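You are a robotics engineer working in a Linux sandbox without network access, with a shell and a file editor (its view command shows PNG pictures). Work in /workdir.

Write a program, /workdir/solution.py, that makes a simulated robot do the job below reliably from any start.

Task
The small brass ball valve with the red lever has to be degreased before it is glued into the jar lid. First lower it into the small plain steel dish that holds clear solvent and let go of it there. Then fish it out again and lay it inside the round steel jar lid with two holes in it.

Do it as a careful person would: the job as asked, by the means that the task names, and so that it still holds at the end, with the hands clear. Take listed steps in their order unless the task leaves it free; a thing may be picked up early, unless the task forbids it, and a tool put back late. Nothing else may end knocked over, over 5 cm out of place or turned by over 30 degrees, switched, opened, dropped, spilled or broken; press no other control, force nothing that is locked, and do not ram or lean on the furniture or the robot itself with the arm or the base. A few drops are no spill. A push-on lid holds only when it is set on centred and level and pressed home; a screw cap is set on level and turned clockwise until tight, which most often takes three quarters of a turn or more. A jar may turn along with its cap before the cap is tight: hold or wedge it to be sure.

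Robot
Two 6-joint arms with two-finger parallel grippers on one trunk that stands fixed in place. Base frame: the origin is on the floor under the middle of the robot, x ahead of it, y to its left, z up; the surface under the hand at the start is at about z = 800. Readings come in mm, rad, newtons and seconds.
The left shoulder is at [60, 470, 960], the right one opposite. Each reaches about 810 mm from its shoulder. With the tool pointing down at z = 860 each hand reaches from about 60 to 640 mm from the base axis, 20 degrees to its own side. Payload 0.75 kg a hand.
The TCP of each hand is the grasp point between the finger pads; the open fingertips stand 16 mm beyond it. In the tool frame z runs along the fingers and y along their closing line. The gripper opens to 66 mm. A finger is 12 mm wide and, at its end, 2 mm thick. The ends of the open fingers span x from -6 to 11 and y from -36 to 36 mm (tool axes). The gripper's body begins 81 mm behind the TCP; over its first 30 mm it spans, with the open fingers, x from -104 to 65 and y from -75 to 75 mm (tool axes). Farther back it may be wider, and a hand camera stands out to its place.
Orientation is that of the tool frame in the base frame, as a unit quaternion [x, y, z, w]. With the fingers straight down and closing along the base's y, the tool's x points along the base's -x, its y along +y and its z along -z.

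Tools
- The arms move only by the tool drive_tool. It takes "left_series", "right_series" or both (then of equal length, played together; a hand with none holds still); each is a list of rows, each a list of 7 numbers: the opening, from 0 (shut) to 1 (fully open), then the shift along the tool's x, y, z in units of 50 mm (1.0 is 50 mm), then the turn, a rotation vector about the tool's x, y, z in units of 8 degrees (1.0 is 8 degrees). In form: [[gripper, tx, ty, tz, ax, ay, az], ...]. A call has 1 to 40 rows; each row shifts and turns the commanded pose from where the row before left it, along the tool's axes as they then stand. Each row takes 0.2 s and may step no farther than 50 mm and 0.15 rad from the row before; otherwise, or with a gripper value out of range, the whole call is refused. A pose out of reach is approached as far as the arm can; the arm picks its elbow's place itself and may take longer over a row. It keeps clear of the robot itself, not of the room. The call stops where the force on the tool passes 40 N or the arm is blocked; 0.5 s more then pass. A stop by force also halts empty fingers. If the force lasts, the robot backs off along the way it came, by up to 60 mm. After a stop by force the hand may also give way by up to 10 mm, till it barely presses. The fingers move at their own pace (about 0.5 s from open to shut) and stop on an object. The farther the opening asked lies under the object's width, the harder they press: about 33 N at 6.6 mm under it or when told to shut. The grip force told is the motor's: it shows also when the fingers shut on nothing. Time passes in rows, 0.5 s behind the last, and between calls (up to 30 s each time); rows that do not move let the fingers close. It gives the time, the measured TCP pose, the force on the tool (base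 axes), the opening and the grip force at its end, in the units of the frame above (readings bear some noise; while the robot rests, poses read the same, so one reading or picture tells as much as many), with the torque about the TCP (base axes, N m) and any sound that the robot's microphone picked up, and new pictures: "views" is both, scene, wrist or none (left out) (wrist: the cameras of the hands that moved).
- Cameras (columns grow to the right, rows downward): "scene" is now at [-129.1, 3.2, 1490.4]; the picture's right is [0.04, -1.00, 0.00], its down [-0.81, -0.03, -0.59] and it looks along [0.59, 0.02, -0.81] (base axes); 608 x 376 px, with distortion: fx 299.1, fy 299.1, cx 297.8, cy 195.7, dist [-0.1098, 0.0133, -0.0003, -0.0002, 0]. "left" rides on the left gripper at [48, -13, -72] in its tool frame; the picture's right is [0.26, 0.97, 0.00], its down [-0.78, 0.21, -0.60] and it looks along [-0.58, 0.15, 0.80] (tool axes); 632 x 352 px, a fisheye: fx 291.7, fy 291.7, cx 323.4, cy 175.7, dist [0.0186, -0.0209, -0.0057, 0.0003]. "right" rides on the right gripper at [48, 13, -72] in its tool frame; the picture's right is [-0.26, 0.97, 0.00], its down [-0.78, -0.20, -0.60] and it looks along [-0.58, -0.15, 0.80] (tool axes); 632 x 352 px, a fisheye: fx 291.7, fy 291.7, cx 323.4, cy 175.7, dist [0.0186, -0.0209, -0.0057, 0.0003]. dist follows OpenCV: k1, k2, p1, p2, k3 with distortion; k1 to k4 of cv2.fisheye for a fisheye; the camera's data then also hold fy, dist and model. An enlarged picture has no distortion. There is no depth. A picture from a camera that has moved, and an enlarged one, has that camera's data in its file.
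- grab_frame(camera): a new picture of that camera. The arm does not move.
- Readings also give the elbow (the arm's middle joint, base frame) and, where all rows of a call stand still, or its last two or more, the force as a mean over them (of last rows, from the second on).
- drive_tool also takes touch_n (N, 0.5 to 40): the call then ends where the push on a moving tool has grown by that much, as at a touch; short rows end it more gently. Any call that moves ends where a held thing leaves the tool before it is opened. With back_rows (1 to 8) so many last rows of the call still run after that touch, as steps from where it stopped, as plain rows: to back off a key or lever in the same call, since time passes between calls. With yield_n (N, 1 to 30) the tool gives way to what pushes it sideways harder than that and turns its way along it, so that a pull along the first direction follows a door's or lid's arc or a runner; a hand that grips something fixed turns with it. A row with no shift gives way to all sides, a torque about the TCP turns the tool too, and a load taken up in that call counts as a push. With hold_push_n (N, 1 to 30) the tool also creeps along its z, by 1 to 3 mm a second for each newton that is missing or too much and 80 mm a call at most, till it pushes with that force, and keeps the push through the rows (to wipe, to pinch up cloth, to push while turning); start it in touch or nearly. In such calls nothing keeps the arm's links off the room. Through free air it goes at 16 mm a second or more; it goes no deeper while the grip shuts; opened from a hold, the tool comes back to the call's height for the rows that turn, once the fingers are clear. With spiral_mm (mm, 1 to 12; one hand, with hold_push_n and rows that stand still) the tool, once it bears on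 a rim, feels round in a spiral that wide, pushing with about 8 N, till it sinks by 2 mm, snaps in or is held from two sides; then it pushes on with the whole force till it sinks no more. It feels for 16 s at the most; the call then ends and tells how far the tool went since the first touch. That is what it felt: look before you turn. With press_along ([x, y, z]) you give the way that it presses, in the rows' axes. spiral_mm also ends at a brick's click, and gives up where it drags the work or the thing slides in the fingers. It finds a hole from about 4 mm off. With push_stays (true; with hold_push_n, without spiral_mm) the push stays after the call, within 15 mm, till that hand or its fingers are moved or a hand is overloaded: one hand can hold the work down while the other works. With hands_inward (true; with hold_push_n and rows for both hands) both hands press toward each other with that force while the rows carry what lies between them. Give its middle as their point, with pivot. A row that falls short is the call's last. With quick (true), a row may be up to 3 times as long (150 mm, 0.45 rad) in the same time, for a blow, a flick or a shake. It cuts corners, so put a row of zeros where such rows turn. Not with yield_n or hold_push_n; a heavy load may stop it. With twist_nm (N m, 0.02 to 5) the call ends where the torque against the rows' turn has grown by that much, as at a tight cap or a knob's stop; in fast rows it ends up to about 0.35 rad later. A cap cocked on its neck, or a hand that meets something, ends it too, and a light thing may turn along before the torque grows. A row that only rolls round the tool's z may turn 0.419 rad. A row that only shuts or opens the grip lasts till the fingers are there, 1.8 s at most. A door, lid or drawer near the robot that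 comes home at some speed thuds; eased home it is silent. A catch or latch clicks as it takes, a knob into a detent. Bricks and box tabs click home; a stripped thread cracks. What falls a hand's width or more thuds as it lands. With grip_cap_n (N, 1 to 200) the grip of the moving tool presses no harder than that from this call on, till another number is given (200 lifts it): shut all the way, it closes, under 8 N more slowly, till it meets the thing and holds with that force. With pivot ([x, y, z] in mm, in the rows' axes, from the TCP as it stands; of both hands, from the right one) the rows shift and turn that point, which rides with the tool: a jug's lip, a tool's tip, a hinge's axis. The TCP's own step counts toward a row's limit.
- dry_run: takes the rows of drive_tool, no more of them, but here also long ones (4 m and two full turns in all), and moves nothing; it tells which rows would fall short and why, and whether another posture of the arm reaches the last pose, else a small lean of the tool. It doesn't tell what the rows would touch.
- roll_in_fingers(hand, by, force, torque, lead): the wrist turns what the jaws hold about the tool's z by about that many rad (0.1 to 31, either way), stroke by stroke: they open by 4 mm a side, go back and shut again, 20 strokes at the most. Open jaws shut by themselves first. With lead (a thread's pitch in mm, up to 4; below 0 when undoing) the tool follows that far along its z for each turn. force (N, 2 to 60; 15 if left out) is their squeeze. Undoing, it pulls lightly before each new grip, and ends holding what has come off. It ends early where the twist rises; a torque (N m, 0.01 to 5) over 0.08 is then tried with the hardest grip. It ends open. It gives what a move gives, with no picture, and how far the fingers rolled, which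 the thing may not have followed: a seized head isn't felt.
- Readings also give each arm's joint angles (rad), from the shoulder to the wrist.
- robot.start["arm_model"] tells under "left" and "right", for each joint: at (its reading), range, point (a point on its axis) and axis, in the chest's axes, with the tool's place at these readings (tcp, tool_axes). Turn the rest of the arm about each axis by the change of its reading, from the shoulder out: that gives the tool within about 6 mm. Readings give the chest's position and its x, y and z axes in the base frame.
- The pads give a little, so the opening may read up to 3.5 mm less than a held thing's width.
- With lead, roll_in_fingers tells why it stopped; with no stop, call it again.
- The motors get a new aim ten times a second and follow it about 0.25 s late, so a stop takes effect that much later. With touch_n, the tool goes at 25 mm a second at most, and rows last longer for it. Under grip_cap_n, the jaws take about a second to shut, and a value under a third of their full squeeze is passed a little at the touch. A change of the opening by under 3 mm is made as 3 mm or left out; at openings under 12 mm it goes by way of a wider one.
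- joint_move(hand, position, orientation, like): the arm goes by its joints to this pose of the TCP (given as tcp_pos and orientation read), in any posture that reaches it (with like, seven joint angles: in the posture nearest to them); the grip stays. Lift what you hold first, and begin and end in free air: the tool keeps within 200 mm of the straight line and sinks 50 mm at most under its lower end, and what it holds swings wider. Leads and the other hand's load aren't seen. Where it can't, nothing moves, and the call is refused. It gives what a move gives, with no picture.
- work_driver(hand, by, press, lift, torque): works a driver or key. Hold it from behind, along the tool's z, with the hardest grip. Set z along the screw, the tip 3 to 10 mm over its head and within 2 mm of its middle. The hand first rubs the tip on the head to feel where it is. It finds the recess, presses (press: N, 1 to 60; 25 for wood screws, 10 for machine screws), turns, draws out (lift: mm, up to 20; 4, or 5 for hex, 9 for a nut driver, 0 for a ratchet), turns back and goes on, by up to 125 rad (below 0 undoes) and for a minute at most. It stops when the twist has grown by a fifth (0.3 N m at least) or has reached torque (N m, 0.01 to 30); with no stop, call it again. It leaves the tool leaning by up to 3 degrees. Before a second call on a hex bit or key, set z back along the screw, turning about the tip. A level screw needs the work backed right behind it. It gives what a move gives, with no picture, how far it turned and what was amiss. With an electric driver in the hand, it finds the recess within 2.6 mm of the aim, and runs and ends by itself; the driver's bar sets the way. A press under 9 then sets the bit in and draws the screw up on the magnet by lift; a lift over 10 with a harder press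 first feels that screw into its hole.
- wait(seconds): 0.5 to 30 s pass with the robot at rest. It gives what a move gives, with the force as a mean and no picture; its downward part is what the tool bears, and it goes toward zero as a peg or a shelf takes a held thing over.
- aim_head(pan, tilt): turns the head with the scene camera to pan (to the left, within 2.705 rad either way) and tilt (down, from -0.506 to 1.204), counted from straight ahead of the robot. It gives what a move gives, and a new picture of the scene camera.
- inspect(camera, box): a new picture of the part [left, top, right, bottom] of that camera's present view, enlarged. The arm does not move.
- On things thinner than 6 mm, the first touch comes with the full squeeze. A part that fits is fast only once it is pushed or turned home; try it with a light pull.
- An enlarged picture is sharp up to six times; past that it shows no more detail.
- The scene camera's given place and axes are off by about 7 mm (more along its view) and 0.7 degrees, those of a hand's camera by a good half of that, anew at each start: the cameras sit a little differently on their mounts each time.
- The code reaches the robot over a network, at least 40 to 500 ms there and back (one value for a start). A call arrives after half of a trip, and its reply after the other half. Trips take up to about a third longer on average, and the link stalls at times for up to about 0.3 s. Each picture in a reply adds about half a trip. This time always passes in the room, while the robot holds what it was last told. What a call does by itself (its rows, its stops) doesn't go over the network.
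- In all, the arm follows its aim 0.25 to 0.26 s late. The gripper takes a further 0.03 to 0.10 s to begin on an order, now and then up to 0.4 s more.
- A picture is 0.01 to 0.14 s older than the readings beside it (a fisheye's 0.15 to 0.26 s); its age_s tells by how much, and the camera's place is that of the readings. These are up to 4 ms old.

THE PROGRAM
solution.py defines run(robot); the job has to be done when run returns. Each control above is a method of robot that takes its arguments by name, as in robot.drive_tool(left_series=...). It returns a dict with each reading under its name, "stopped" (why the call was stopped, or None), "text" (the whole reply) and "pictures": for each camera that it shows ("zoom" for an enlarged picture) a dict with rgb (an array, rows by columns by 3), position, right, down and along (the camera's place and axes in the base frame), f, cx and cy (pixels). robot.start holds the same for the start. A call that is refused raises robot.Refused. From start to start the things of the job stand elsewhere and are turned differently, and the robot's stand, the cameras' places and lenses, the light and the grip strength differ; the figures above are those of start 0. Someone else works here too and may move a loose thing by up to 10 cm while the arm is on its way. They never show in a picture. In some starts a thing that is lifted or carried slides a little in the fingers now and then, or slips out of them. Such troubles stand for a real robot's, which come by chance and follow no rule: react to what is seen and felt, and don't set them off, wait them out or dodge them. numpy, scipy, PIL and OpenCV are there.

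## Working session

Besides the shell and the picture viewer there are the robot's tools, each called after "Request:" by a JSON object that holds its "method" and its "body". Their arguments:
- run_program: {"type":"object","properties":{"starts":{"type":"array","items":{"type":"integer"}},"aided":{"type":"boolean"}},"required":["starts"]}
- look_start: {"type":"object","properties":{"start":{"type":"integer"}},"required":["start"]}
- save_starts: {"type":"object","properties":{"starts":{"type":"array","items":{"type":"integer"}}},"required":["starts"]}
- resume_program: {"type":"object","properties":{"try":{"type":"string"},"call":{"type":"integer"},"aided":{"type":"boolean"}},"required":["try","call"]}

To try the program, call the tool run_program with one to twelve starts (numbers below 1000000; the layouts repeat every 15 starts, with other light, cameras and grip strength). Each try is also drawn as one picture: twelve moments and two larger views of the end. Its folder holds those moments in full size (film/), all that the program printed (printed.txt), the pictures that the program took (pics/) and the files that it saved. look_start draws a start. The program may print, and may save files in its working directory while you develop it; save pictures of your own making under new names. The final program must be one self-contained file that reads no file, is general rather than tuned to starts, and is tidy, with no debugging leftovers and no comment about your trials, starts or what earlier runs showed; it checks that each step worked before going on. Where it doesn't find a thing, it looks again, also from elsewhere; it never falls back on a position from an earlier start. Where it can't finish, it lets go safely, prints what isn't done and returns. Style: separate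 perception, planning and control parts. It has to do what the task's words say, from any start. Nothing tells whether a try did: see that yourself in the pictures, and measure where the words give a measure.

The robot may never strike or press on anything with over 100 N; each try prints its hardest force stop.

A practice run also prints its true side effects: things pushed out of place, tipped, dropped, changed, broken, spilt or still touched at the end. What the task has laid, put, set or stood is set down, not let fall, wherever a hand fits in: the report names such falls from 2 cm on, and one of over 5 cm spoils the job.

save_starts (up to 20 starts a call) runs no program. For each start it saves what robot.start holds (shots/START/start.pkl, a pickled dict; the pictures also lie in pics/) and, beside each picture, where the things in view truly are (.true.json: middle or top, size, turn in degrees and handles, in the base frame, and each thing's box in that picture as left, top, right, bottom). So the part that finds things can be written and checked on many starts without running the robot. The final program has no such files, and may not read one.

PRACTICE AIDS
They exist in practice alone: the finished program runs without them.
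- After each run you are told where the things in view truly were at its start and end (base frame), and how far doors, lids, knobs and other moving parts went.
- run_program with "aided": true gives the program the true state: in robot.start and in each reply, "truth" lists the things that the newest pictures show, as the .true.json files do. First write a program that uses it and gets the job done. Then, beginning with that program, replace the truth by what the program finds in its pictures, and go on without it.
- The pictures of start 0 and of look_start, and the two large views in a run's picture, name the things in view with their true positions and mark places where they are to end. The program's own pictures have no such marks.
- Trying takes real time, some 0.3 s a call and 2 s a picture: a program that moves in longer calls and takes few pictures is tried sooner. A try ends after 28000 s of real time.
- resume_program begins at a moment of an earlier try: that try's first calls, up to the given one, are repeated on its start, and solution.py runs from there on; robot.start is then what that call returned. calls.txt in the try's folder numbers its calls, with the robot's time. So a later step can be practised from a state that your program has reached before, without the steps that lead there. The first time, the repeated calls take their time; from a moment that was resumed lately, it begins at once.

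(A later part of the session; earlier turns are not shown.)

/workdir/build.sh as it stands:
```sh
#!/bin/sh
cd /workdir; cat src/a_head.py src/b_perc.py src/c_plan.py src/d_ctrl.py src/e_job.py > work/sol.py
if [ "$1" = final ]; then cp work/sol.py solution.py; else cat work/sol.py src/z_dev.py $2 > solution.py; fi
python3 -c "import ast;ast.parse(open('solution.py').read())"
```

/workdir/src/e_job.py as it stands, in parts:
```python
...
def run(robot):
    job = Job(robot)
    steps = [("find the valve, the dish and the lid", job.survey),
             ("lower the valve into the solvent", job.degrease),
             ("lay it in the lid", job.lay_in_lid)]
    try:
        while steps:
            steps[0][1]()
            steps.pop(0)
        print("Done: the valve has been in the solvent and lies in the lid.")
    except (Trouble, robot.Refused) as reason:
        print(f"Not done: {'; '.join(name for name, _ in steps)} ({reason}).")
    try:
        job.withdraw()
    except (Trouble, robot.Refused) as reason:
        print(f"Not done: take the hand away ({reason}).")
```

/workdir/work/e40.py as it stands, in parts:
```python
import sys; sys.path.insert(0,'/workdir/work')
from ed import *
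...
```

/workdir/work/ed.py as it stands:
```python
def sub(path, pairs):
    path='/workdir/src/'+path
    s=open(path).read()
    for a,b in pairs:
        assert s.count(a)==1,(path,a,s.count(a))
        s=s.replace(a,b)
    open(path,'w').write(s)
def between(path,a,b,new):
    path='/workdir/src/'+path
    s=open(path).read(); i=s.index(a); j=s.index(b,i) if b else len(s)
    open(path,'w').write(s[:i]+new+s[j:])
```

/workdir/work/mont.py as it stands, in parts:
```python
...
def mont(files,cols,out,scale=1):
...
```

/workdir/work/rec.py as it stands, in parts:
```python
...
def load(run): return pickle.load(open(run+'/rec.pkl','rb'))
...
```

```bash
cd /workdir && cat src/b_perc.py
```

```text
# ---------------------------------------------------------------- perception

@dataclass(frozen=True)
class View:
    """A picture with its camera; free marks the pixels that no finger covers."""
    rgb: np.ndarray
    free: np.ndarray
    pose: Pose
    focal: np.ndarray
    middle: np.ndarray
    model: str = None
    dist: np.ndarray = None

    @staticmethod
    def of(picture):
        axes = np.array([picture["right"], picture["down"], picture["along"]], float).T
        rgb = np.ascontiguousarray(picture["rgb"], np.uint8)
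        return View(rgb, np.ones(rgb.shape[:2], np.uint8),
                    Pose(np.array(picture["position"], float), turn(rotvec(axes))),
                    np.array([picture["f"], picture.get("fy", picture["f"])], float),
                    np.array([picture["cx"], picture["cy"]], float),
                    picture.get("model"), picture.get("dist"))

    def project(self, points):
        x, y, z = np.moveaxis(self.pose.inverse().apply(points), -1, 0)
        k = self.dist
        if self.model == "fisheye":
            r = np.hypot(x, y) + 1e-9
            t = np.minimum(np.arctan2(r, z), 1.4)
            gain = t * np.polyval([k[3], k[2], k[1], k[0], 1], t * t) / r
        else:
            gain = 1 / np.maximum(z, 1e-3)
            if self.model == "radial":
                gain *= np.polyval([k[4], k[1], k[0], 1], np.minimum((x * x + y * y) * gain ** 2, 2.5))
        return np.stack([x * gain, y * gain], -1) * self.focal + self.middle

    def rays(self, pixels):
        flat = (np.asarray(pixels, float).reshape(-1, 1, 2) - self.middle) / self.focal
        if self.model == "fisheye":
            flat = cv2.fisheye.undistortPoints(flat, np.eye(3), np.array(self.dist, float))
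        elif self.model == "radial":
            flat = cv2.undistortPoints(flat, np.eye(3), np.array(self.dist, float))
        rays = np.c_[flat.reshape(-1, 2), np.ones(len(flat))] @ self.pose.axes.T
        return rays / np.linalg.norm(rays, axis=1, keepdims=True)

    def sample(self, points):
        """The colours at a 2-D array of points, and which of these are in sight."""
        pixels = self.project(points).astype(np.float32)
        return (cv2.remap(self.rgb, pixels, None, cv2.INTER_LINEAR, borderMode=cv2.BORDER_REPLICATE),
                cv2.remap(self.free, pixels, None, cv2.INTER_NEAREST) > 0)

    def without(self, blocks):
        """The same view with convex blocks, given by their corners, and the lens's dark corners masked."""
        free = self.free.copy()
        for corners in blocks:
            outline = np.concatenate([np.linspace(a, b, 5) for a, b in itertools.combinations(corners, 2)])
            cv2.fillConvexPoly(free, cv2.convexHull(self.project(outline).astype(np.int32)), 0)
        if self.model == "fisheye":
            rows, cols = np.indices(free.shape)
            free[np.hypot(cols - self.middle[0], rows - self.middle[1]) > 1.06 * self.focal[0]] = 0
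        return replace(self, free=cv2.erode(free, np.ones((7, 7), np.uint8)))


def hit_level(origin, rays, z):
    return origin + rays * ((z - origin[2]) / np.minimum(rays[:, 2], -1e-3))[:, None]


def level_grid(xs, ys, z):
    return np.stack(np.broadcast_arrays(xs[:, None], ys[None, :], z), -1).astype(np.float32)


def masked_blur(image, mask, sigma):
    weight = mask.astype(np.float32) if image.ndim == 2 else mask.astype(np.float32)[..., None]
    total = np.maximum(cv2.GaussianBlur(weight, (0, 0), sigma), 1e-3).reshape(weight.shape)
    return cv2.GaussianBlur(image * weight, (0, 0), sigma) / total


def peak(scores):
    """The highest score's (row, column) to a fraction of a cell, and that score."""
    i, j = np.unravel_index(scores.argmax(), scores.shape)
    place = np.array([i, j], float)
    for axis, (line, k) in enumerate(((scores[:, j], i), (scores[i], j))):
        if 0 < k < len(line) - 1:
            place[axis] += 0.5 * (line[k - 1] - line[k + 1]) / (line[k - 1] - 2 * line[k] + line[k + 1] - 1e-9)
    return place, float(scores[i, j])


def yellowness(rgb):
    """Low on steel, whether bright or dark, and well above it on the bench."""
    colour = cv2.GaussianBlur(rgb.astype(np.float32), (0, 0), 0.8)
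    warm = colour[..., :2].mean(-1)
    return (warm - colour[..., 2]) / (warm + 25)


def without_glare(yellow, seen):
    """The yellowness of steel amid bench, with the white glare made like the plain steel."""
    return np.maximum(yellow, np.percentile(yellow[seen], 80) - 0.33) if seen.any() else yellow


def redness(rgb):
    r, g, b = np.moveaxis(rgb.astype(np.float32), -1, 0)
    return (r - g - 0.6 * np.abs(g - b)) / (r + 30)


def grain(rgb, seen):
    """The bench's fine pattern, free of shading, and where bare bench is seen."""
    bare = seen & (yellowness(rgb) > 0.12) & (redness(rgb) < 0.1) & (rgb[..., 1] > 40)
    bare = cv2.erode(bare.astype(np.uint8), np.ones((5, 5), np.uint8)) > 0
    light = np.log(rgb[..., :2].astype(np.float32).mean(-1) + 10)
    fine = (masked_blur(light, bare, 1.0) - masked_blur(light, bare, 5.0)) * bare
    return np.clip(fine / (np.sqrt(masked_blur(fine * fine, bare, 8.0)) + 0.006), -2.5, 2.5), bare


class BenchMap:
    """A top view of the bench's grain at 1 mm a pixel, to locate a camera by."""
    PATCH = 18
    LEAST_MATCHES = 25

    def __init__(self, views):
        self.views = views
        self.grid = level_grid(np.arange(*WORK_X), np.arange(*WORK_Y), BENCH_Z)
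        layers = [grain(*view.sample(self.grid)) for view in views]
        count = sum(bare.astype(np.float32) for _, bare in layers)
        self.pattern = sum(fine for fine, _ in layers) / np.maximum(count, 1)
        self.known = count > 0

    def _matches(self, view, reach):
        """Rays of the view, in its own axes, and the map's points that they show."""
        rgb, seen = view.sample(self.grid)
        offset = self.grid - view.pose.pos.astype(np.float32)
        sharp = (offset ** 2).sum(-1) / np.abs(offset[..., 2]) < 2.2 * view.focal[0]
        fine, bare = grain(rgb, seen & sharp)
        half, wide = self.PATCH, self.PATCH + reach
        usable = (cv2.blur(bare.astype(np.float32), (2 * half + 1,) * 2) > 0.8) & self.known
        pairs = []
        for i, j in np.argwhere(usable[wide:-wide:12, wide:-wide:12]) * 12 + wide:
            place, score = peak(cv2.matchTemplate(
                self.pattern[i - wide:i + wide + 1, j - wide:j + wide + 1],
                fine[i - half:i + half + 1, j - half:j + half + 1], cv2.TM_CCOEFF_NORMED))
            if score > 0.3 and np.abs(place - reach).max() < reach:
                pairs.append([self.grid[i, j], self.grid[i, j] + [*(place - reach), 0]])
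        if len(pairs) < self.LEAST_MATCHES:
            return None
        expected, shown = np.swapaxes(np.array(pairs, float), 0, 1)
        _, agree = cv2.findHomography(expected[:, :2], shown[:, :2], cv2.RANSAC,
                                      1.5 + reach / 40, maxIters=5000)
        if agree is None or agree.sum() < max(self.LEAST_MATCHES, 0.2 * len(pairs)):
            return None
        agree = agree.ravel() > 0
        return view.pose.inverse().apply(expected[agree]), shown[agree]

    def _fit(self, view, rays, shown, free_tilt):
        """The view's pose and, if freed, the scene camera's tilt that fit the matches."""
        eye = self.views[0].pose.pos

        def unpack(x):
            tilt = turn([*x[6:] / 700, 0]) if free_tilt else np.eye(3)
            return Pose(view.pose.pos + x[:3], turn(x[3:6] / 200) @ view.pose.axes), tilt

        def misfit(x):
            pose, tilt = unpack(x)
            apart = (hit_level(pose.pos, rays @ pose.axes.T, BENCH_Z)
                     - hit_level(eye, (shown - eye) @ tilt.T, BENCH_Z))
            return np.r_[apart[:, :2].ravel(), 0.02 * x[6:]]

        return unpack(least_squares(misfit, np.zeros(8 if free_tilt else 6), loss="soft_l1", f_scale=0.5).x)

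    def locate(self, view, reaches=(20, 5)):
        """The view with its camera's true pose in the bench frame, or None."""
        for reach in reaches:
            matches = self._matches(view, reach)
            if matches is None:
                return None
            view = replace(view, pose=self._fit(view, *matches, False)[0])
        return view

    def scene_tilt(self, located):
        """The turn of the scene camera that makes the map agree best with a located view."""
        matches = self._matches(located, 4)
        return np.eye(3) if matches is None else self._fit(located, *matches, True)[1]


def camera_mount(view, tool, gap):
    """Where the hand camera truly sits in the tool frame, from the two fingertips
    in an enlarged picture of the bare bench; None if they are not plain to see."""
    mount = tool.inverse().then(view.pose)
    view = replace(view, pose=mount)
    grey = cv2.GaussianBlur(view.rgb[..., :2].mean(-1).astype(np.float32), (0, 0), 0.7)
    corners, rays = [], []
    for side in (-1, 1):
        corner = np.array([TIP_HALF_WIDTH, side * (gap / 2 + 0.4), TIP_Z])
        pixel, beyond, aside = view.project(corner + [[0, 0, 0], [0.6, -side, 0.6], [0, 13, 0]])
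        rows, cols = np.indices(grey.shape)
        window = np.hypot(cols - pixel[0], rows - pixel[1]) < np.linalg.norm(aside - pixel)
        if not window.any():
            return None
        dark = window & (grey < np.percentile(grey[window], [2, 70]) @ [0.6, 0.4])
        count, labels, stats, _ = cv2.connectedComponentsWithStats(dark.astype(np.uint8))
        if count < 2:
            return None
        finger = np.argwhere(labels == 1 + stats[1:, cv2.CC_STAT_AREA].argmax())[:, ::-1]
        corners.append(corner)
        rays.append(view.rays(finger[np.argsort(finger @ (beyond - pixel))[-3:]].mean(0))[0])
    fit = least_squares(lambda pos: np.cross(np.array(corners) - pos, rays).ravel(), mount.pos)
    if np.abs(fit.fun).max() > 1.5 or np.linalg.norm(fit.x - mount.pos) > 22:
        return None
    return Pose(fit.x, mount.axes)


def yellow_top_view(views, xs, ys, z):
    """The yellowness on a level, merged from the views, and where it is seen."""
    grid = level_grid(xs, ys, z)
    samples = [view.sample(grid) for view in views]
    count = sum(seen.astype(np.float32) for _, seen in samples)
    return sum(yellowness(rgb) * seen for rgb, seen in samples) / np.maximum(count, 1), count > 0


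def rim_edges(views, points, spokes):
    """How sharply steel gives way to bench at points along the spokes, and which are in sight.

    Where the outer wall faces the camera it may mirror something dark instead."""
    edges, in_sight = np.zeros(points.shape[:2]), np.zeros(points.shape[:2], bool)
    outward_step = np.repeat([[-0.25, 0, 0.25]], [4, 1, 4], 1)
    for view in views:
        rgb, seen = view.sample(points)
        yellower = cv2.filter2D(without_glare(yellowness(rgb), seen), -1, outward_step)
        darker = -cv2.filter2D(np.log(rgb.mean(-1) + 20), -1, outward_step)
        facing = ((view.pose.pos - points) * spokes[:, None]).sum(-1) > 0
        fresh = (cv2.erode(seen.astype(np.uint8), np.ones((1, 21), np.uint8)) > 0) & ~in_sight
        edges[fresh] = np.maximum(yellower, 0.15 * darker * facing)[fresh]
        in_sight |= fresh
    return edges, in_sight


def fit_rim(views, guess, size_slack):
    """Fits the most complete circle of edges near a guess.

    Returns the vessel, the share of its rim that is in sight, and the share of
    that part at which the edge is there."""
    angles = np.linspace(0, 2 * np.pi, 120, endpoint=False)
    spokes = np.stack([np.cos(angles), np.sin(angles), 0 * angles], -1)
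    radii = guess.radius + np.arange(-28, 28.1, 0.5)
    edges, in_sight = rim_edges(views, guess.centre + UP * RIM_HEIGHT + spokes[:, None] * radii[:, None], spokes)
    shifts = np.array(list(itertools.product(range(-12, 13), range(-12, 13), range(-size_slack, size_slack + 1))))
    circles = np.searchsorted(radii, guess.radius + shifts[:, :2] @ spokes[:, :2].T + shifts[:, 2:])
    each = np.arange(len(spokes))
    best = circles[np.clip(edges, 0, 0.2)[each, circles].sum(1).argmax()]
    in_sight = in_sight[each, best]
    edges *= np.abs(radii - radii[best, None]) < 3
    edge = in_sight & (edges.max(1) > 0.07)
    if edge.sum() < 12:
        return guess, in_sight.mean(), 0.0
    rim = (guess.centre + spokes * radii[edges.argmax(1), None])[edge]
    fit = least_squares(lambda x: flat_distance(rim, [*x[:2], 0]) - x[2], [*guess.centre[:2], guess.radius],
                        loss="cauchy", f_scale=1.0)
    vessel = replace(guess, centre=np.array([*fit.x[:2], BENCH_Z]), radius=fit.x[2])
    return vessel, in_sight.mean(), (np.abs(fit.fun) < 2.0).sum() / in_sight.sum()


def rim_candidates(views, xs, ys, radii, most):
    """The places on a 2 mm grid where a grey disc of one of the radii stands out most."""
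    yellow, seen = yellow_top_view(views, xs, ys, BENCH_Z + RIM_HEIGHT)
    slopes = [cv2.Sobel(without_glare(yellow, seen), cv2.CV_32F, dx, 1 - dx, scale=0.25) for dx in (0, 1)]
    sure = cv2.erode(seen.astype(np.uint8), np.ones((5, 5), np.uint8))
    slopes = [slope * sure / (np.hypot(*slopes) + 0.06) for slope in slopes]
    scores = []
    for radius in radii:
        span = np.arange(-int(radius / 2) - 4, int(radius / 2) + 5) * 2.0
        spokes = np.meshgrid(span, span, indexing="ij")
        distance = np.hypot(*spokes) + 1e-6
        ring = np.exp(-0.5 * ((distance - radius) / 2) ** 2)
        scores.append(sum(cv2.filter2D(slope, -1, ring / ring.sum() * spoke / distance,
                                       borderType=cv2.BORDER_CONSTANT)
                          for slope, spoke in zip(slopes, spokes)))
    scores, found = np.array(scores), []
    for _ in range(most):
        k, i, j = np.unravel_index(scores.argmax(), scores.shape)
        found.append(Vessel(np.array([xs[i], ys[j], BENCH_Z]), float(radii[k])))
        scores[:, max(i - 20, 0):i + 21, max(j - 20, 0):j + 21] = -1
    return found


def count_holes(views, vessel):
    """How many round spots of bench show through the vessel's floor."""
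    span = np.arange(-0.62 * vessel.radius, 0.62 * vessel.radius, 0.5)
    yellow, seen = yellow_top_view(views, vessel.centre[0] + span, vessel.centre[1] + span, BENCH_Z)
    floor = seen & (np.hypot(span[:, None], span[None, :]) < 0.62 * vessel.radius)
    if not floor.any():
        return 0
    steel, bench = np.percentile(yellow[floor], [50, 99])
    spots = floor & (yellow > max(bench - 0.15, steel + 0.12))
    stats = cv2.connectedComponentsWithStats(spots.astype(np.uint8))[2][1:]
    return sum(14 < width < 44 and 14 < height < 44 and area > 0.55 * width * height
               for _, _, width, height, area in stats)


def find_vessels(views):
    """The dish and the lid, by name, as far as they are seen: the lid has holes,
    and the dish is the smallest of the plain vessels."""
    xs, ys = np.arange(*WORK_X, 2.0), np.arange(*WORK_Y, 2.0)
    found = {}
    for guess in rim_candidates(views, xs, ys, np.arange(52, 90, 2), 5):
        vessel, in_sight, support = fit_rim(views, guess, 9)
        if in_sight < 0.6 or support < 0.55:
            continue
        holes = count_holes(views, vessel)
        if holes == 2:
            found.setdefault("lid", vessel)
        elif holes == 0 and ("dish" not in found or vessel.radius < found["dish"].radius):
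            found["dish"] = vessel
    return {name: replace(vessel, floor=BENCH_Z + FLOORS[name]) for name, vessel in found.items()}


def refind_vessel(views, vessel, reach):
    """The vessel's present place within reach of its last one, or None."""
    span = np.arange(-reach - vessel.radius - 10, reach + vessel.radius + 10, 2.0)
    guesses = rim_candidates(views, vessel.centre[0] + span, vessel.centre[1] + span, [vessel.radius], 3)
    good = []
    for guess in [vessel] + guesses:
        found, in_sight, support = fit_rim(views, replace(vessel, centre=guess.centre), 3)
        moved = flat_distance(found.centre, vessel.centre)
        least_in_sight, least_support = (0.2, 0.5) if moved < 6 else (0.33, 0.6)
        if (moved < reach and abs(found.radius - vessel.radius) < 4.5
                and in_sight > least_in_sight and support > least_support):
            good.append((in_sight * support, replace(vessel, centre=found.centre)))
    return max(good, key=lambda pair: pair[0])[1] if good else None


def prism(start, end, across, radii, sides, material):
    """A convex part: its middle, material, faces and their outward normals."""
    start, end, across = (np.array(v, float) for v in (start, end, across))
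    along = (end - start) / np.linalg.norm(end - start)
    angles = np.linspace(0, 2 * np.pi, sides, endpoint=False) + (np.pi / 4 if sides == 4 else 0)
    ring = (np.outer(np.cos(angles), across) * radii[0]
            + np.outer(np.sin(angles), np.cross(along, across)) * radii[1])
    faces = [start + ring, end + ring]
    faces += [np.array([start + a, start + b, end + b, end + a]) for a, b in zip(ring, np.roll(ring, -1, 0))]
    normals = np.cross(np.roll(ring, -1, 0) - ring, along)
    normals = np.vstack([-along, along, normals / np.linalg.norm(normals, axis=1, keepdims=True)])
    return (start + end) / 2, material, faces, normals


class ValveModel:
    """Draws the valve as a camera would see it, and fits that drawing to a picture."""
    SCALE = 1.6             # pixels a mm
    HALF = 58               # half the drawing's width in pixels
    WIDE = 130              # half the width of the picture's part that it is laid on
    LEVER = np.array([np.cos(0.42), 0, np.sin(0.42)])
    GRIP = LEVER * 20.2 + [0, -14.2, 0]
    BRASS, STEEL, RED, BORE = (1.0, 0.9, 0.42), (0.75, 0.75, 0.72), (0.85, 0.14, 0.16), (0.3, 0.2, 0.05)

    def __init__(self):
        x, y, _ = np.eye(3)
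        plate = -14.2 * y
        self.parts = [
            prism(VALVE_ENDS[0] * x, -6.2 * x, y, (6.7, 6.7), 14, self.BRASS),
            prism(-6.2 * x, 13 * x, y, (8.4, 8.4), 14, self.BRASS),
            prism(13 * x, VALVE_ENDS[1] * x, y, (9.8, 9.8), 6, self.BRASS),
            prism((VALVE_ENDS[0] - 0.1) * x, VALVE_ENDS[0] * x, y, (4.6, 4.6), 10, self.BORE),
            prism(VALVE_ENDS[1] * x, (VALVE_ENDS[1] + 0.1) * x, y, (5.7, 5.7), 10, self.BORE),
            prism(-7.5 * y, -12.5 * y, x, (4.8, 4.8), 10, self.BRASS),
            prism(plate - 6 * self.LEVER, plate + 12.5 * self.LEVER, y, (0.9, 6.2), 4, self.STEEL),
            prism(-14.8 * y, -STEM_LENGTH * y, x, (4.1, 4.1), 6, self.STEEL),
            prism(plate + 12.5 * self.LEVER, plate + 28 * self.LEVER, y, (3.6, 5.0), 10, self.RED)]
        self.corners = np.vstack([np.vstack(faces[:2]) for _, _, faces, _ in self.parts])
        self.box = np.array(list(itertools.product(*zip(self.corners.min(0), self.corners.max(0)))))

    def _resting(self, pitches):
        """Valves at the origin in all turns in which neither lever nor nut would be under the floor."""
        for roll, pitch in itertools.product(np.radians(range(-180, 180, 30)), np.radians(pitches)):
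            valve = Valve(np.zeros(3), 0.0, roll, pitch)
            if valve.pose.apply(self.corners)[:, 2].min() > valve.floor - 3:
                yield from (replace(valve, yaw=yaw) for yaw in np.radians(range(-180, 180, 15)))

    def _draw(self, valve, lens, corner, ground):
        """The valve over its shadow, in the part of the lens's picture that begins at corner."""
        size, pose = 2 * self.HALF + 1, valve.pose

        def pixels(points):
            return ((lens.project(points) - corner) * 16).astype(np.int32)

        shade = np.zeros((size, size), np.float32)
        for _, _, faces, _ in self.parts[:3] + self.parts[5:8]:
            foot = pose.apply(np.vstack(faces[:2]))
            foot[:, 2] = valve.floor
            cv2.fillConvexPoly(shade, cv2.convexHull(pixels(foot)), 0.7, shift=4)
        image = ((1 - cv2.GaussianBlur(shade, (0, 0), 3 * self.SCALE))[..., None] * ground).astype(np.uint8)
        eye = pose.inverse().apply(lens.pose.pos)
        for middle, material, faces, normals in sorted(self.parts, key=lambda p: -np.linalg.norm(p[0] - eye)):
            sight = (middle - eye) / np.linalg.norm(middle - eye)
            facing, upward = normals @ sight, normals @ pose.axes[2]
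            if material == self.RED:
                light = 120 + 60 * upward
            else:
                light = 75 + 130 * np.clip(sight @ pose.axes[2] - 2 * facing * upward, 0, 1) ** 2
            outlines = np.split(pixels(pose.apply(np.vstack(faces))), np.cumsum([len(f) for f in faces]))
            for k in np.flatnonzero(facing < 0):
                cv2.fillConvexPoly(image, outlines[k], [c * light[k] for c in material], cv2.LINE_AA, shift=4)
        return image

    def _features(self, rgb, seen):
        light = np.log(rgb.astype(np.float32).mean(-1) + 20)
        layers = np.dstack([light, 1.2 * np.maximum(redness(rgb), 0), 1.2 * yellowness(rgb)])
        return (masked_blur(layers, seen, 1.0) - masked_blur(layers, seen, 6.0)) * seen[..., None]

    def _matcher(self, view, target, floor):
        """A function that shifts a valve near target over the floor to where its drawing matches best."""
        eye = view.pose.pos
        distance = np.linalg.norm(target - eye)
        along = (target - eye) / distance
        right = np.cross(along, UP + [1e-3, 0, 0])
        right /= np.linalg.norm(right)
        down = np.cross(along, right)
        span = np.arange(-self.WIDE, self.WIDE + 1) / self.SCALE
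        rgb, seen = view.sample(target + span[None, :, None] * right + span[:, None, None] * down)
        lens = View(rgb, seen, Pose(eye, np.array([right, down, along]).T),
                    np.full(2, distance * self.SCALE), np.full(2, self.WIDE))
        near = seen & (np.hypot(span[:, None], span[None, :]) < 40)
        ground = np.median(rgb[near], 0) if near.any() else np.ones(3)
        ground *= min((190 if yellowness(ground[None, None]) < 0.2 else 105) / ground.mean(), 1)
        shown = self._features(rgb, seen)

        def match(valve, slack):
            middle = lens.project(valve.centre)
            left, top = corner = np.rint(middle).astype(int) - self.HALF
            size = 2 * self.HALF + 1
            if corner.min() < slack or corner.max() + size + slack > len(span):
                return replace(valve, score=0.0)
            drawn = self._features(self._draw(valve, lens, corner, ground), np.ones((size, size), bool))
            window = shown[top - slack:top + size + slack, left - slack:left + size + slack]
            place, product = peak(cv2.matchTemplate(window, drawn, cv2.TM_CCORR))
            i, j = np.rint(place).astype(int)
            covered = cv2.GaussianBlur((drawn ** 2).sum(-1), (0, 0), 2.0) > 0.004
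            score = product / np.sqrt((drawn ** 2).sum() * (window[i:i + size, j:j + size][covered] ** 2).sum() + 1e-9)
            centre = hit_level(eye, lens.rays(middle + place[::-1] - slack), floor + resting_height(valve.pitch))[0]
            return replace(valve, centre=centre, score=float(score) - (0.05 if valve.pitch else 0))

        return match

    def _refine(self, match, valve, steps):
        for step in steps:
            trials = [valve]
            for change in (-step, step):
                trials.append(replace(valve, yaw=wrap(valve.yaw + change)))
                trials.append(replace(valve, roll=wrap(valve.roll + 1.5 * change)))
                if valve.pitch:
                    trials.append(replace(valve, pitch=valve.pitch + change))
            valve = max((match(trial, 4) for trial in trials), key=lambda fit: fit.score)
        return valve

    def track(self, view, valve):
        """The best fit close to a known pose."""
        match = self._matcher(view, valve.centre, valve.floor)
        return self._refine(match, match(valve, 12), (0.14, 0.14, 0.07, 0.07, 0.03, 0.03))

    def fit(self, view, spot, floor, pitches):
        """The valve that best explains a red spot."""
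        eye = view.pose.pos
        match = self._matcher(view, spot, floor)
        fits = []
        for valve in self._resting(pitches):
            arm = valve.pose.apply(self.GRIP)
            grip = hit_level(eye, spot[None] - eye, floor - valve.floor + arm[2])[0]
            fits.append(match(replace(valve, centre=grip - arm), 6))
        fits = [self._refine(match, fit, (0.14, 0.07)) for fit in sorted(fits, key=lambda fit: -fit.score)[:5]]
        return self.track(view, max(fits, key=lambda fit: fit.score))


def red_spots(view):
    """The places of the red spots that have the size of the lever's grip, where the
    work area is seen from near and steep enough to judge them."""
    red = (redness(cv2.GaussianBlur(view.rgb, (0, 0), 0.7)) > 0.17) & (view.free > 0)
    count, _, stats, middles = cv2.connectedComponentsWithStats(red.astype(np.uint8))
    spots = []
    for k in range(1, count):
        ray = view.rays(middles[k])[0]
        place = hit_level(view.pose.pos, ray[None], BENCH_Z + 2 * VALVE_RADIUS)[0]
        pixel = np.linalg.norm(place - view.pose.pos) / view.focal[0]
        in_area = WORK_X[0] < place[0] < WORK_X[1] and WORK_Y[0] < place[1] < WORK_Y[1]
        sized = 20 < stats[k, cv2.CC_STAT_AREA] * pixel ** 2 < 330 and stats[k, 2:4].max() * pixel < 28
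        if in_area and sized and pixel < 1.0 and ray[2] < -0.24:
            spots.append(place)
    return spots


def find_valve(views, vessels, model, last=None):
    """The best fitting valve in the views, or None. Less is asked of one that lies as it
    last did, and one that leans on its lever or a wall is tried if no level one fits well."""
    def merit(fit):
        unmoved = last and flat_distance(fit.centre, last.centre) < 4 and abs(wrap(fit.yaw - last.yaw)) < 0.2
        return fit.score + (0.1 if unmoved else 0.0)

    fits = [model.track(view, last) for view in views if last is not None]
    for pitches in ([0], [-45, -20, 20, 45]):
        fits += [model.fit(view, spot, floor_under(spot, vessels), pitches)
                 for view in views for spot in red_spots(view)]
        if any(merit(fit) > 0.55 for fit in fits):
            break
    return max((fit for fit in fits if merit(fit) > 0.48), key=merit, default=None)
```

```bash
cd /workdir && cat > work/e41.py <<'EOF'
import sys; sys.path.insert(0,'/workdir/work')
from ed import *
sub('e_job.py',[('''    except (Trouble, robot.Refused) as reason:
        print(f"Not done: {'; '.join(name for name, _ in steps)} ({reason}).")
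''','''    except Exception as reason:     # whatever went wrong, the valve still has to be put down
        print(f"Not done: {'; '.join(name for name, _ in steps)} ({reason}).")
''')])
EOF
python3 work/e41.py && ./build.sh final && wc -l solution.py && awk 'length>120' solution.py | wc -l && grep -n "open(\|pickle\|truth\|dev\|TODO\|start [0-9]" solution.py; grep -n "print(" solution.py; python3 - <<'EOF'
import ast,re,collections
s=open('/workdir/solution.py').read(); t=ast.parse(s)
names=[n.name for n in ast.walk(t) if isinstance(n,(ast.FunctionDef,ast.ClassDef))]
names+=[x.id for n in ast.walk(t) if isinstance(n,ast.Assign) for tg in n.targets for x in ast.walk(tg) if isinstance(x,ast.Name)]
print('unused:',[n for n in set(names) if len(re.findall(r'\b%s\b'%n,s))<2])
EOF
cp solution.py work/final_v1.py; md5sum solution.py
```

```text
1309 solution.py
0
1243:                print("The valve has slipped out of the fingers; picking it up again.")
1303:        print("Done: the valve has been in the solvent and lies in the lid.")
1305:        print(f"Not done: {'; '.join(name for name, _ in steps)} ({reason}).")
1309:        print(f"Not done: take the hand away ({reason}).")
unused: ['run']
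1170ba5ad2fdf32f274726a0b8cb68a7  solution.py
```

Request:
{"method": "run_program", "body": {"starts": [500010,500011,500012,500013,500014,500015,500016,500017,500018,500019,500020,500021]}}

```text
start 500010: the program ran to its end; ended at 164 s after 80 calls; force stops 0; side effects: none; picture: runs/034_start500010/film.png
truly, at the start (base frame, mm): 
truly, at the end (base frame, mm): 
truly, parts that move: red valve lever turns from 90 (shut) to 0 (open) degrees: 23.9 at the start, 23.9 to 23.9 on the way, 23.9 at the end
Done: the valve has been in the solvent and lies in the lid.

start 500011: the program ran to its end; ended at 124 s after 75 calls; force stops 0; side effects: none; picture: runs/034_start500011/film.png
truly, at the start (base frame, mm): 
truly, at the end (base frame, mm): 
truly, parts that move: red valve lever turns from 90 (shut) to 0 (open) degrees: 24 at the start, 24 to 24 on the way, 24 at the end
Done: the valve has been in the solvent and lies in the lid.

start 500012: the program ran to its end; ended at 144 s after 77 calls; force stops 0; side effects: none; picture: runs/034_start500012/film.png
truly, at the start (base frame, mm): 
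truly, at the end (base frame, mm): 
truly, parts that move: red valve lever turns from 90 (shut) to 0 (open) degrees: 24 at the start, 24 to 24 on the way, 24 at the end
Done: the valve has been in the solvent and lies in the lid.

start 500013: the program ran to its end; ended at 130 s after 76 calls; force stops 0; side effects: none; picture: runs/034_start500013/film.png
truly, at the start (base frame, mm): 
truly, at the end (base frame, mm): 
truly, parts that move: red valve lever turns from 90 (shut) to 0 (open) degrees: 24 at the start, 24 to 24 on the way, 24 at the end
Done: the valve has been in the solvent and lies in the lid.

start 500014: the program ran to its end; ended at 157 s after 76 calls; force stops 0; side effects: none; picture: runs/034_start500014/film.png
truly, at the start (base frame, mm): 
truly, at the end (base frame, mm): 
truly, parts that move: red valve lever turns from 90 (shut) to 0 (open) degrees: 24 at the start, 24 to 24 on the way, 24 at the end
Done: the valve has been in the solvent and lies in the lid.

start 500015: the program ran to its end; ended at 137 s after 79 calls; force stops 0; side effects: none; picture: runs/034_start500015/film.png
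truly, at the start (base frame, mm): brass ball valve middle [677.0, 121.0, 808.0], turned -90.0 degrees; steel solvent dish middle [445.0, 153.0, 816.0], turned 178.0 degrees; steel jar lid middle [350.0, -45.0, 815.0], turned -38.0 degrees; green toothpick middle [560.0, -17.0, 801.0], turned 31.0 degrees; blue toothpick middle [560.0, -1.0, 801.0], turned 14.0 degrees; red toothpick middle [560.0, 15.0, 801.0], turned 22.0 degrees; paper plate middle [645.0, -165.0, 810.0], turned -90.0 degrees; red valve lever middle [689.0, 108.0, 813.0], turned to 24.0 degrees (shut 90.0, open 0.0)
truly, at the end (base frame, mm): 
truly, parts that move: red valve lever turns from 90 (shut) to 0 (open) degrees: 24 at the start, 24 to 24.1 on the way, 24.1 at the end
Done: the valve has been in the solvent and lies in the lid.

start 500016: the program ran to its end; ended at 152 s after 75 calls; force stops 0; side effects: none; picture: runs/034_start500016/film.png
truly, at the start (base frame, mm): 
truly, at the end (base frame, mm): brass ball valve middle [277.0, -95.0, 810.0], turned -129.0 degrees; steel solvent dish middle [423.0, 134.0, 816.0], turned 61.0 degrees; steel jar lid middle [283.0, -101.0, 815.0], turned 73.0 degrees; brass lock nut middle [446.0, 560.0, 803.0], turned -50.0 degrees; sandpaper scrap middle [479.0, 528.0, 801.0], its own corners [[437.0, 525.0, 800.0], [471.0, 487.0, 805.0], [520.0, 531.0, 802.0], [485.0, 570.0, 802.0]], 100% lying open; blue shop towel middle [605.0, -461.0, 811.0], its own corners [[544.0, -402.0, 803.0], [540.0, -413.0, 808.0], [524.0, -423.0, 810.0], [544.0, -402.0, 818.0]], 29% lying open
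truly, parts that move: red valve lever turns from 90 (shut) to 0 (open) degrees: 24 at the start, 24 to 24.1 on the way, 24.1 at the end
Done: the valve has been in the solvent and lies in the lid.

start 500017: the program ran to its end; ended at 141 s after 76 calls; force stops 0; side effects: none; picture: runs/034_start500017/film.png
truly, at the start (base frame, mm): 
truly, at the end (base frame, mm): 
truly, parts that move: red valve lever turns from 90 (shut) to 0 (open) degrees: 24 at the start, 24 to 24 on the way, 24 at the end
Done: the valve has been in the solvent and lies in the lid.

start 500018: the program ran to its end; ended at 135 s after 73 calls; force stops 0; side effects: none; picture: runs/034_start500018/film.png
truly, at the start (base frame, mm): 
truly, at the end (base frame, mm): 
truly, parts that move: red valve lever turns from 90 (shut) to 0 (open) degrees: 24 at the start, 24 to 24 on the way, 24 at the end
Done: the valve has been in the solvent and lies in the lid.

start 500019: the program ran to its end; ended at 157 s after 77 calls; force stops 0; side effects: none; picture: runs/034_start500019/film.png
truly, at the start (base frame, mm): 
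truly, at the end (base frame, mm): brass ball valve middle [334.0, -27.0, 810.0], turned -88.0 degrees; steel solvent dish middle [332.0, 252.0, 816.0], turned 43.0 degrees; steel jar lid middle [338.0, -31.0, 815.0], turned 97.0 degrees; brass lock nut middle [446.0, 560.0, 803.0], turned -50.0 degrees; sandpaper scrap middle [479.0, 528.0, 801.0], its own corners [[437.0, 525.0, 800.0], [471.0, 487.0, 805.0], [520.0, 531.0, 802.0], [485.0, 570.0, 802.0]], 100% lying open; blue shop towel middle [605.0, -461.0, 811.0], its own corners [[544.0, -402.0, 803.0], [540.0, -413.0, 808.0], [524.0, -423.0, 810.0], [544.0, -402.0, 818.0]], 29% lying open
truly, parts that move: red valve lever turns from 90 (shut) to 0 (open) degrees: 24 at the start, 24 to 24 on the way, 24 at the end
Done: the valve has been in the solvent and lies in the lid.

start 500020: the program ran to its end; ended at 124 s after 76 calls; force stops 0; side effects: none; picture: runs/034_start500020/film.png
truly, at the start (base frame, mm): 
truly, at the end (base frame, mm): brass ball valve middle [297.0, 58.0, 810.0], turned -90.0 degrees; steel solvent dish middle [421.0, 256.0, 816.0], turned 82.0 degrees; steel jar lid middle [301.0, 56.0, 815.0], turned 5.0 degrees; brass lock nut middle [446.0, 610.0, 803.0], turned -50.0 degrees; sandpaper scrap middle [479.0, 578.0, 801.0], its own corners [[437.0, 575.0, 800.0], [471.0, 537.0, 805.0], [520.0, 581.0, 802.0], [485.0, 620.0, 802.0]], 100% lying open; blue shop towel middle [605.0, -411.0, 811.0], its own corners [[544.0, -352.0, 803.0], [540.0, -363.0, 808.0], [524.0, -373.0, 810.0], [544.0, -352.0, 818.0]], 29% lying open; hand brush middle [547.0, -743.0, 818.0], turned -86.0 degrees
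truly, parts that move: red valve lever turns from 90 (shut) to 0 (open) degrees: 24 at the start, 24 to 24.1 on the way, 24.1 at the end
Done: the valve has been in the solvent and lies in the lid.

start 500021: the program ran to its end; ended at 134 s after 75 calls; force stops 0; side effects: none; picture: runs/034_start500021/film.png
truly, at the start (base frame, mm): 
truly, at the end (base frame, mm): 
truly, parts that move: red valve lever turns from 90 (shut) to 0 (open) degrees: 24 at the start, 24 to 24 on the way, 24 at the end
Done: the valve has been in the solvent and lies in the lid.
```

View /workdir/runs/034_start500010/film.png

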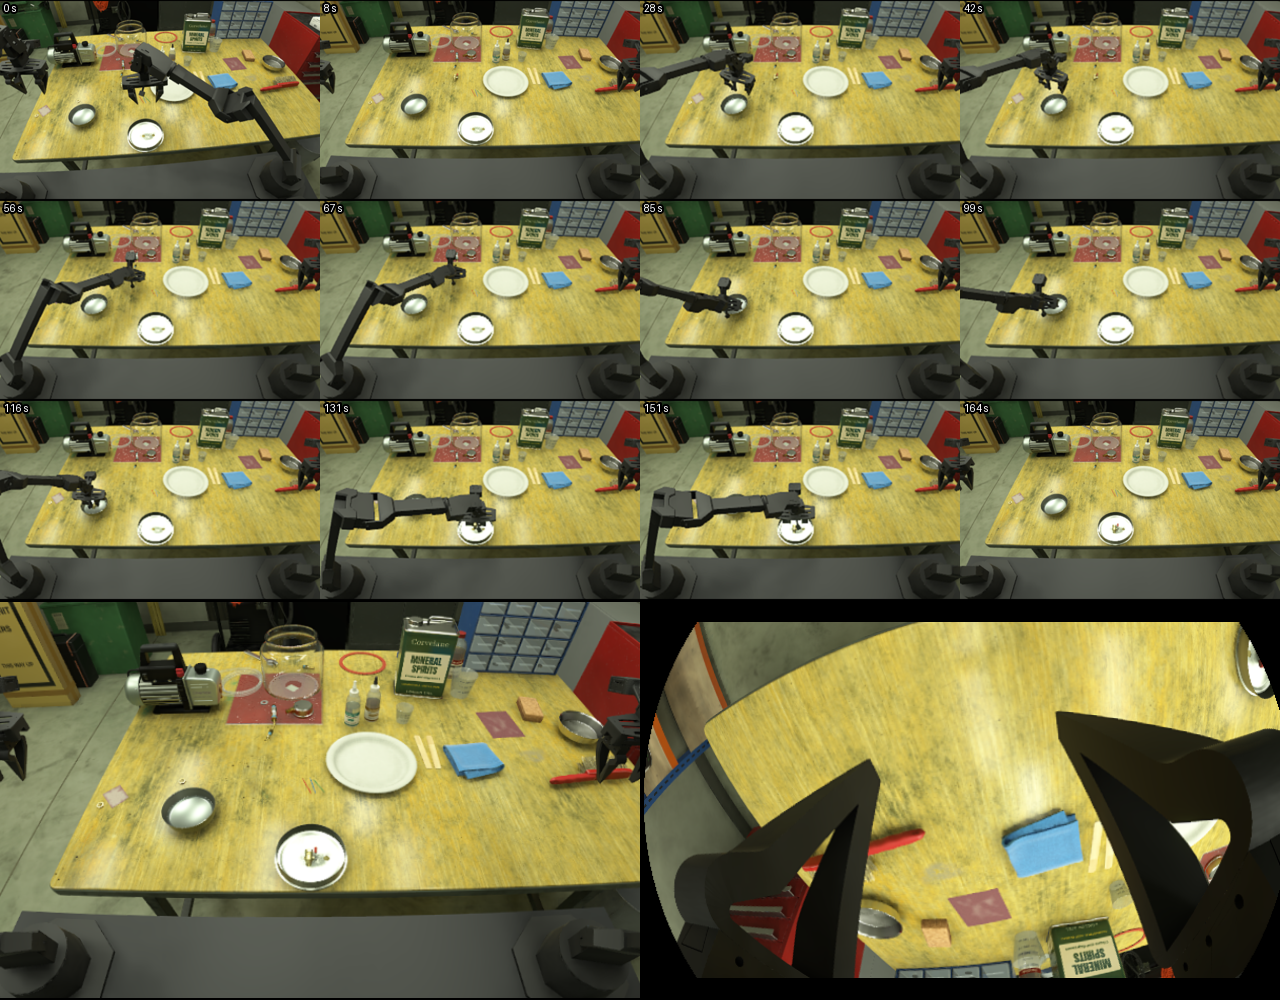

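```bash
cd /workdir && ls runs/034_start500010 runs/034_start500010/film && ls runs/034_start500010/pics | tr '\n' ' ' && cat runs/034_start500010/calls.txt | cut -c1-110 | sed -n 18,80p; cat work/mont.py
```

```text
runs/034_start500010:
calls.txt
film
film.png
pics
printed.txt
solution.py

runs/034_start500010/film:
00_0s.png
01_8s.png
02_28s.png
03_42s.png
04_56s.png
05_67s.png
06_85s.png
07_99s.png
08_116s.png
09_131s.png
10_151s.png
11_164s.png
000_left.json 000_left.png 000_right.json 000_right.png 000_scene.json 000_scene.png 004_scene.json 004_scene.png 005_zoom.json 005_zoom.png 006_zoom.json 006_zoom.png 007_zoom.json 007_zoom.png 008_zoom.json 008_zoom.png 009_zoom.json 009_zoom.png 010_zoom.json 010_zoom.png 011_zoom.json 011_zoom.png 012_zoom.json 012_zoom.png 013_zoom.json 013_zoom.png 014_zoom.json 014_zoom.png 016_zoom.json 016_zoom.png 017_zoom.json 017_zoom.png 018_left.json 018_left.png 020_zoom.json 020_zoom.png 022_left.json 022_left.png 023_zoom.json 023_zoom.png 024_left.json 024_left.png 025_zoom.json 025_zoom.png 027_left.json 027_left.png 028_zoom.json 028_zoom.png 031_left.json 031_left.png 032_left.json 032_left.png 035_left.json 035_left.png 045_left.json 045_left.png 046_left.json 046_left.png 055_left.json 055_left.png 060_left.json 060_left.png 061_left.json 061_left.png 064_left.json 064_left.png 073_left.json 073_left.png 075_left.json 075_left.png 084_left.json 084_left.png 089_zoom.json 089_zoom.png 090_zoom.json 090_zoom.png 091_zoom.json 091_zoom.png 093_zoom.json 093_zoom.png 094_zoom.json 094_zoom.png 095_zoom.json 095_zoom.png 096_zoom.json 096_zoom.png 097_zoom.json 097_zoom.png 098_zoom.json 098_zoom.png 099_zoom.json 099_zoom.png 100_zoom.json 100_zoom.png 101_zoom.json 101_zoom.png 18 39.0 s drive_tool
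19 39.5 s inspect
20 41.6 s drive_tool
21 42.2 s inspect
22 44.5 s drive_tool
23 45.0 s inspect
24 48.8 s drive_tool
25 51.2 s drive_tool
26 55.9 s drive_tool
27 59.0 s drive_tool
28 59.3 s grab_frame
29 62.5 s drive_tool
30 64.2 s drive_tool
31 65.8 s drive_tool
32 67.5 s drive_tool
33 69.5 s drive_tool
34 74.2 s drive_tool
35 76.3 s drive_tool
36 79.4 s drive_tool
37 81.8 s drive_tool
38 83.1 s drive_tool
39 85.3 s drive_tool
40 86.8 s drive_tool
41 88.3 s drive_tool
42 90.2 s drive_tool
43 90.5 s grab_frame
44 98.6 s wait
45 100.9 s drive_tool
46 103.0 s drive_tool
47 107.2 s drive_tool
48 111.5 s drive_tool
49 111.8 s grab_frame
50 116.1 s drive_tool
51 117.5 s drive_tool
52 119.0 s drive_tool
53 121.1 s drive_tool
54 123.9 s wait
55 128.8 s drive_tool
56 130.7 s drive_tool
57 133.5 s drive_tool
58 136.0 s drive_tool
59 137.3 s drive_tool
60 139.5 s drive_tool
61 141.2 s drive_tool
62 142.9 s drive_tool
63 144.6 s drive_tool
64 146.2 s drive_tool
65 146.6 s grab_frame
66 150.5 s drive_tool
67 152.4 s drive_tool
68 157.5 s drive_tool
69 157.8 s inspect
70 158.4 s inspect
71 158.9 s inspect
72 159.4 s inspect
73 160.0 s inspect
74 160.5 s inspect
75 161.1 s inspect
76 161.6 s inspect
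77 162.2 s inspect
78 162.7 s inspect
79 163.3 s inspect
80 163.8 s inspect
import sys,cv2,numpy as np
def mont(files,cols,out,scale=1):
    ims=[cv2.imread(f) if isinstance(f,str) else f for f in files]
    h=max(i.shape[0] for i in ims);w=max(i.shape[1] for i in ims)
    rows=(len(ims)+cols-1)//cols
    M=np.zeros((rows*h,cols*w,3),np.uint8)
    for k,i in enumerate(ims):
        M[k//cols*h:k//cols*h+i.shape[0],k%cols*w:k%cols*w+i.shape[1]]=i
    if scale!=1: M=cv2.resize(M,None,fx=scale,fy=scale,interpolation=cv2.INTER_AREA if scale<1 else cv2.INTER_CUBIC)
    cv2.imwrite(out,M)
if __name__=='__main__':
    mont(sys.argv[4:],int(sys.argv[2]),sys.argv[1],float(sys.argv[3]))
```

```bash
cd /workdir && cat > work/t27.py <<'EOF'
import sys,glob,json,cv2,numpy as np
sys.path.insert(0,'work')
from mont import mont
ims=[]
for run in sys.argv[2:]:
    calls=[l.split()[3] for l in open(run+'/calls.txt') if l.split() and l.split()[0].isdigit()]
    left=sorted(glob.glob(run+'/pics/*_left.png'))
    pos=np.array([json.load(open(f[:-3]+'json'))['position'] for f in left])
    # the view after the release in the dish: the last but (2 looks + 1 check + 2 looks + 1 check)
    a=cv2.imread(left[-7])[20:320,150:500]; b=cv2.imread(left[-1])[20:320,150:500]
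    e=cv2.imread(sorted(glob.glob(run+'/film/*.png'))[-1]); h,w=e.shape[:2]
    e=cv2.resize(e[int(.38*h):int(.88*h),int(.18*w):int(.72*w)],(480,300),interpolation=cv2.INTER_CUBIC)
    row=np.hstack([a,b,e]); cv2.putText(row,run[-6:],(5,25),0,.8,(255,255,255),2); ims.append(row)
mont(ims,2,sys.argv[1],0.75)
EOF
python3 work/t27.py work/check34.png runs/034_*
```

```text
(no output)
```

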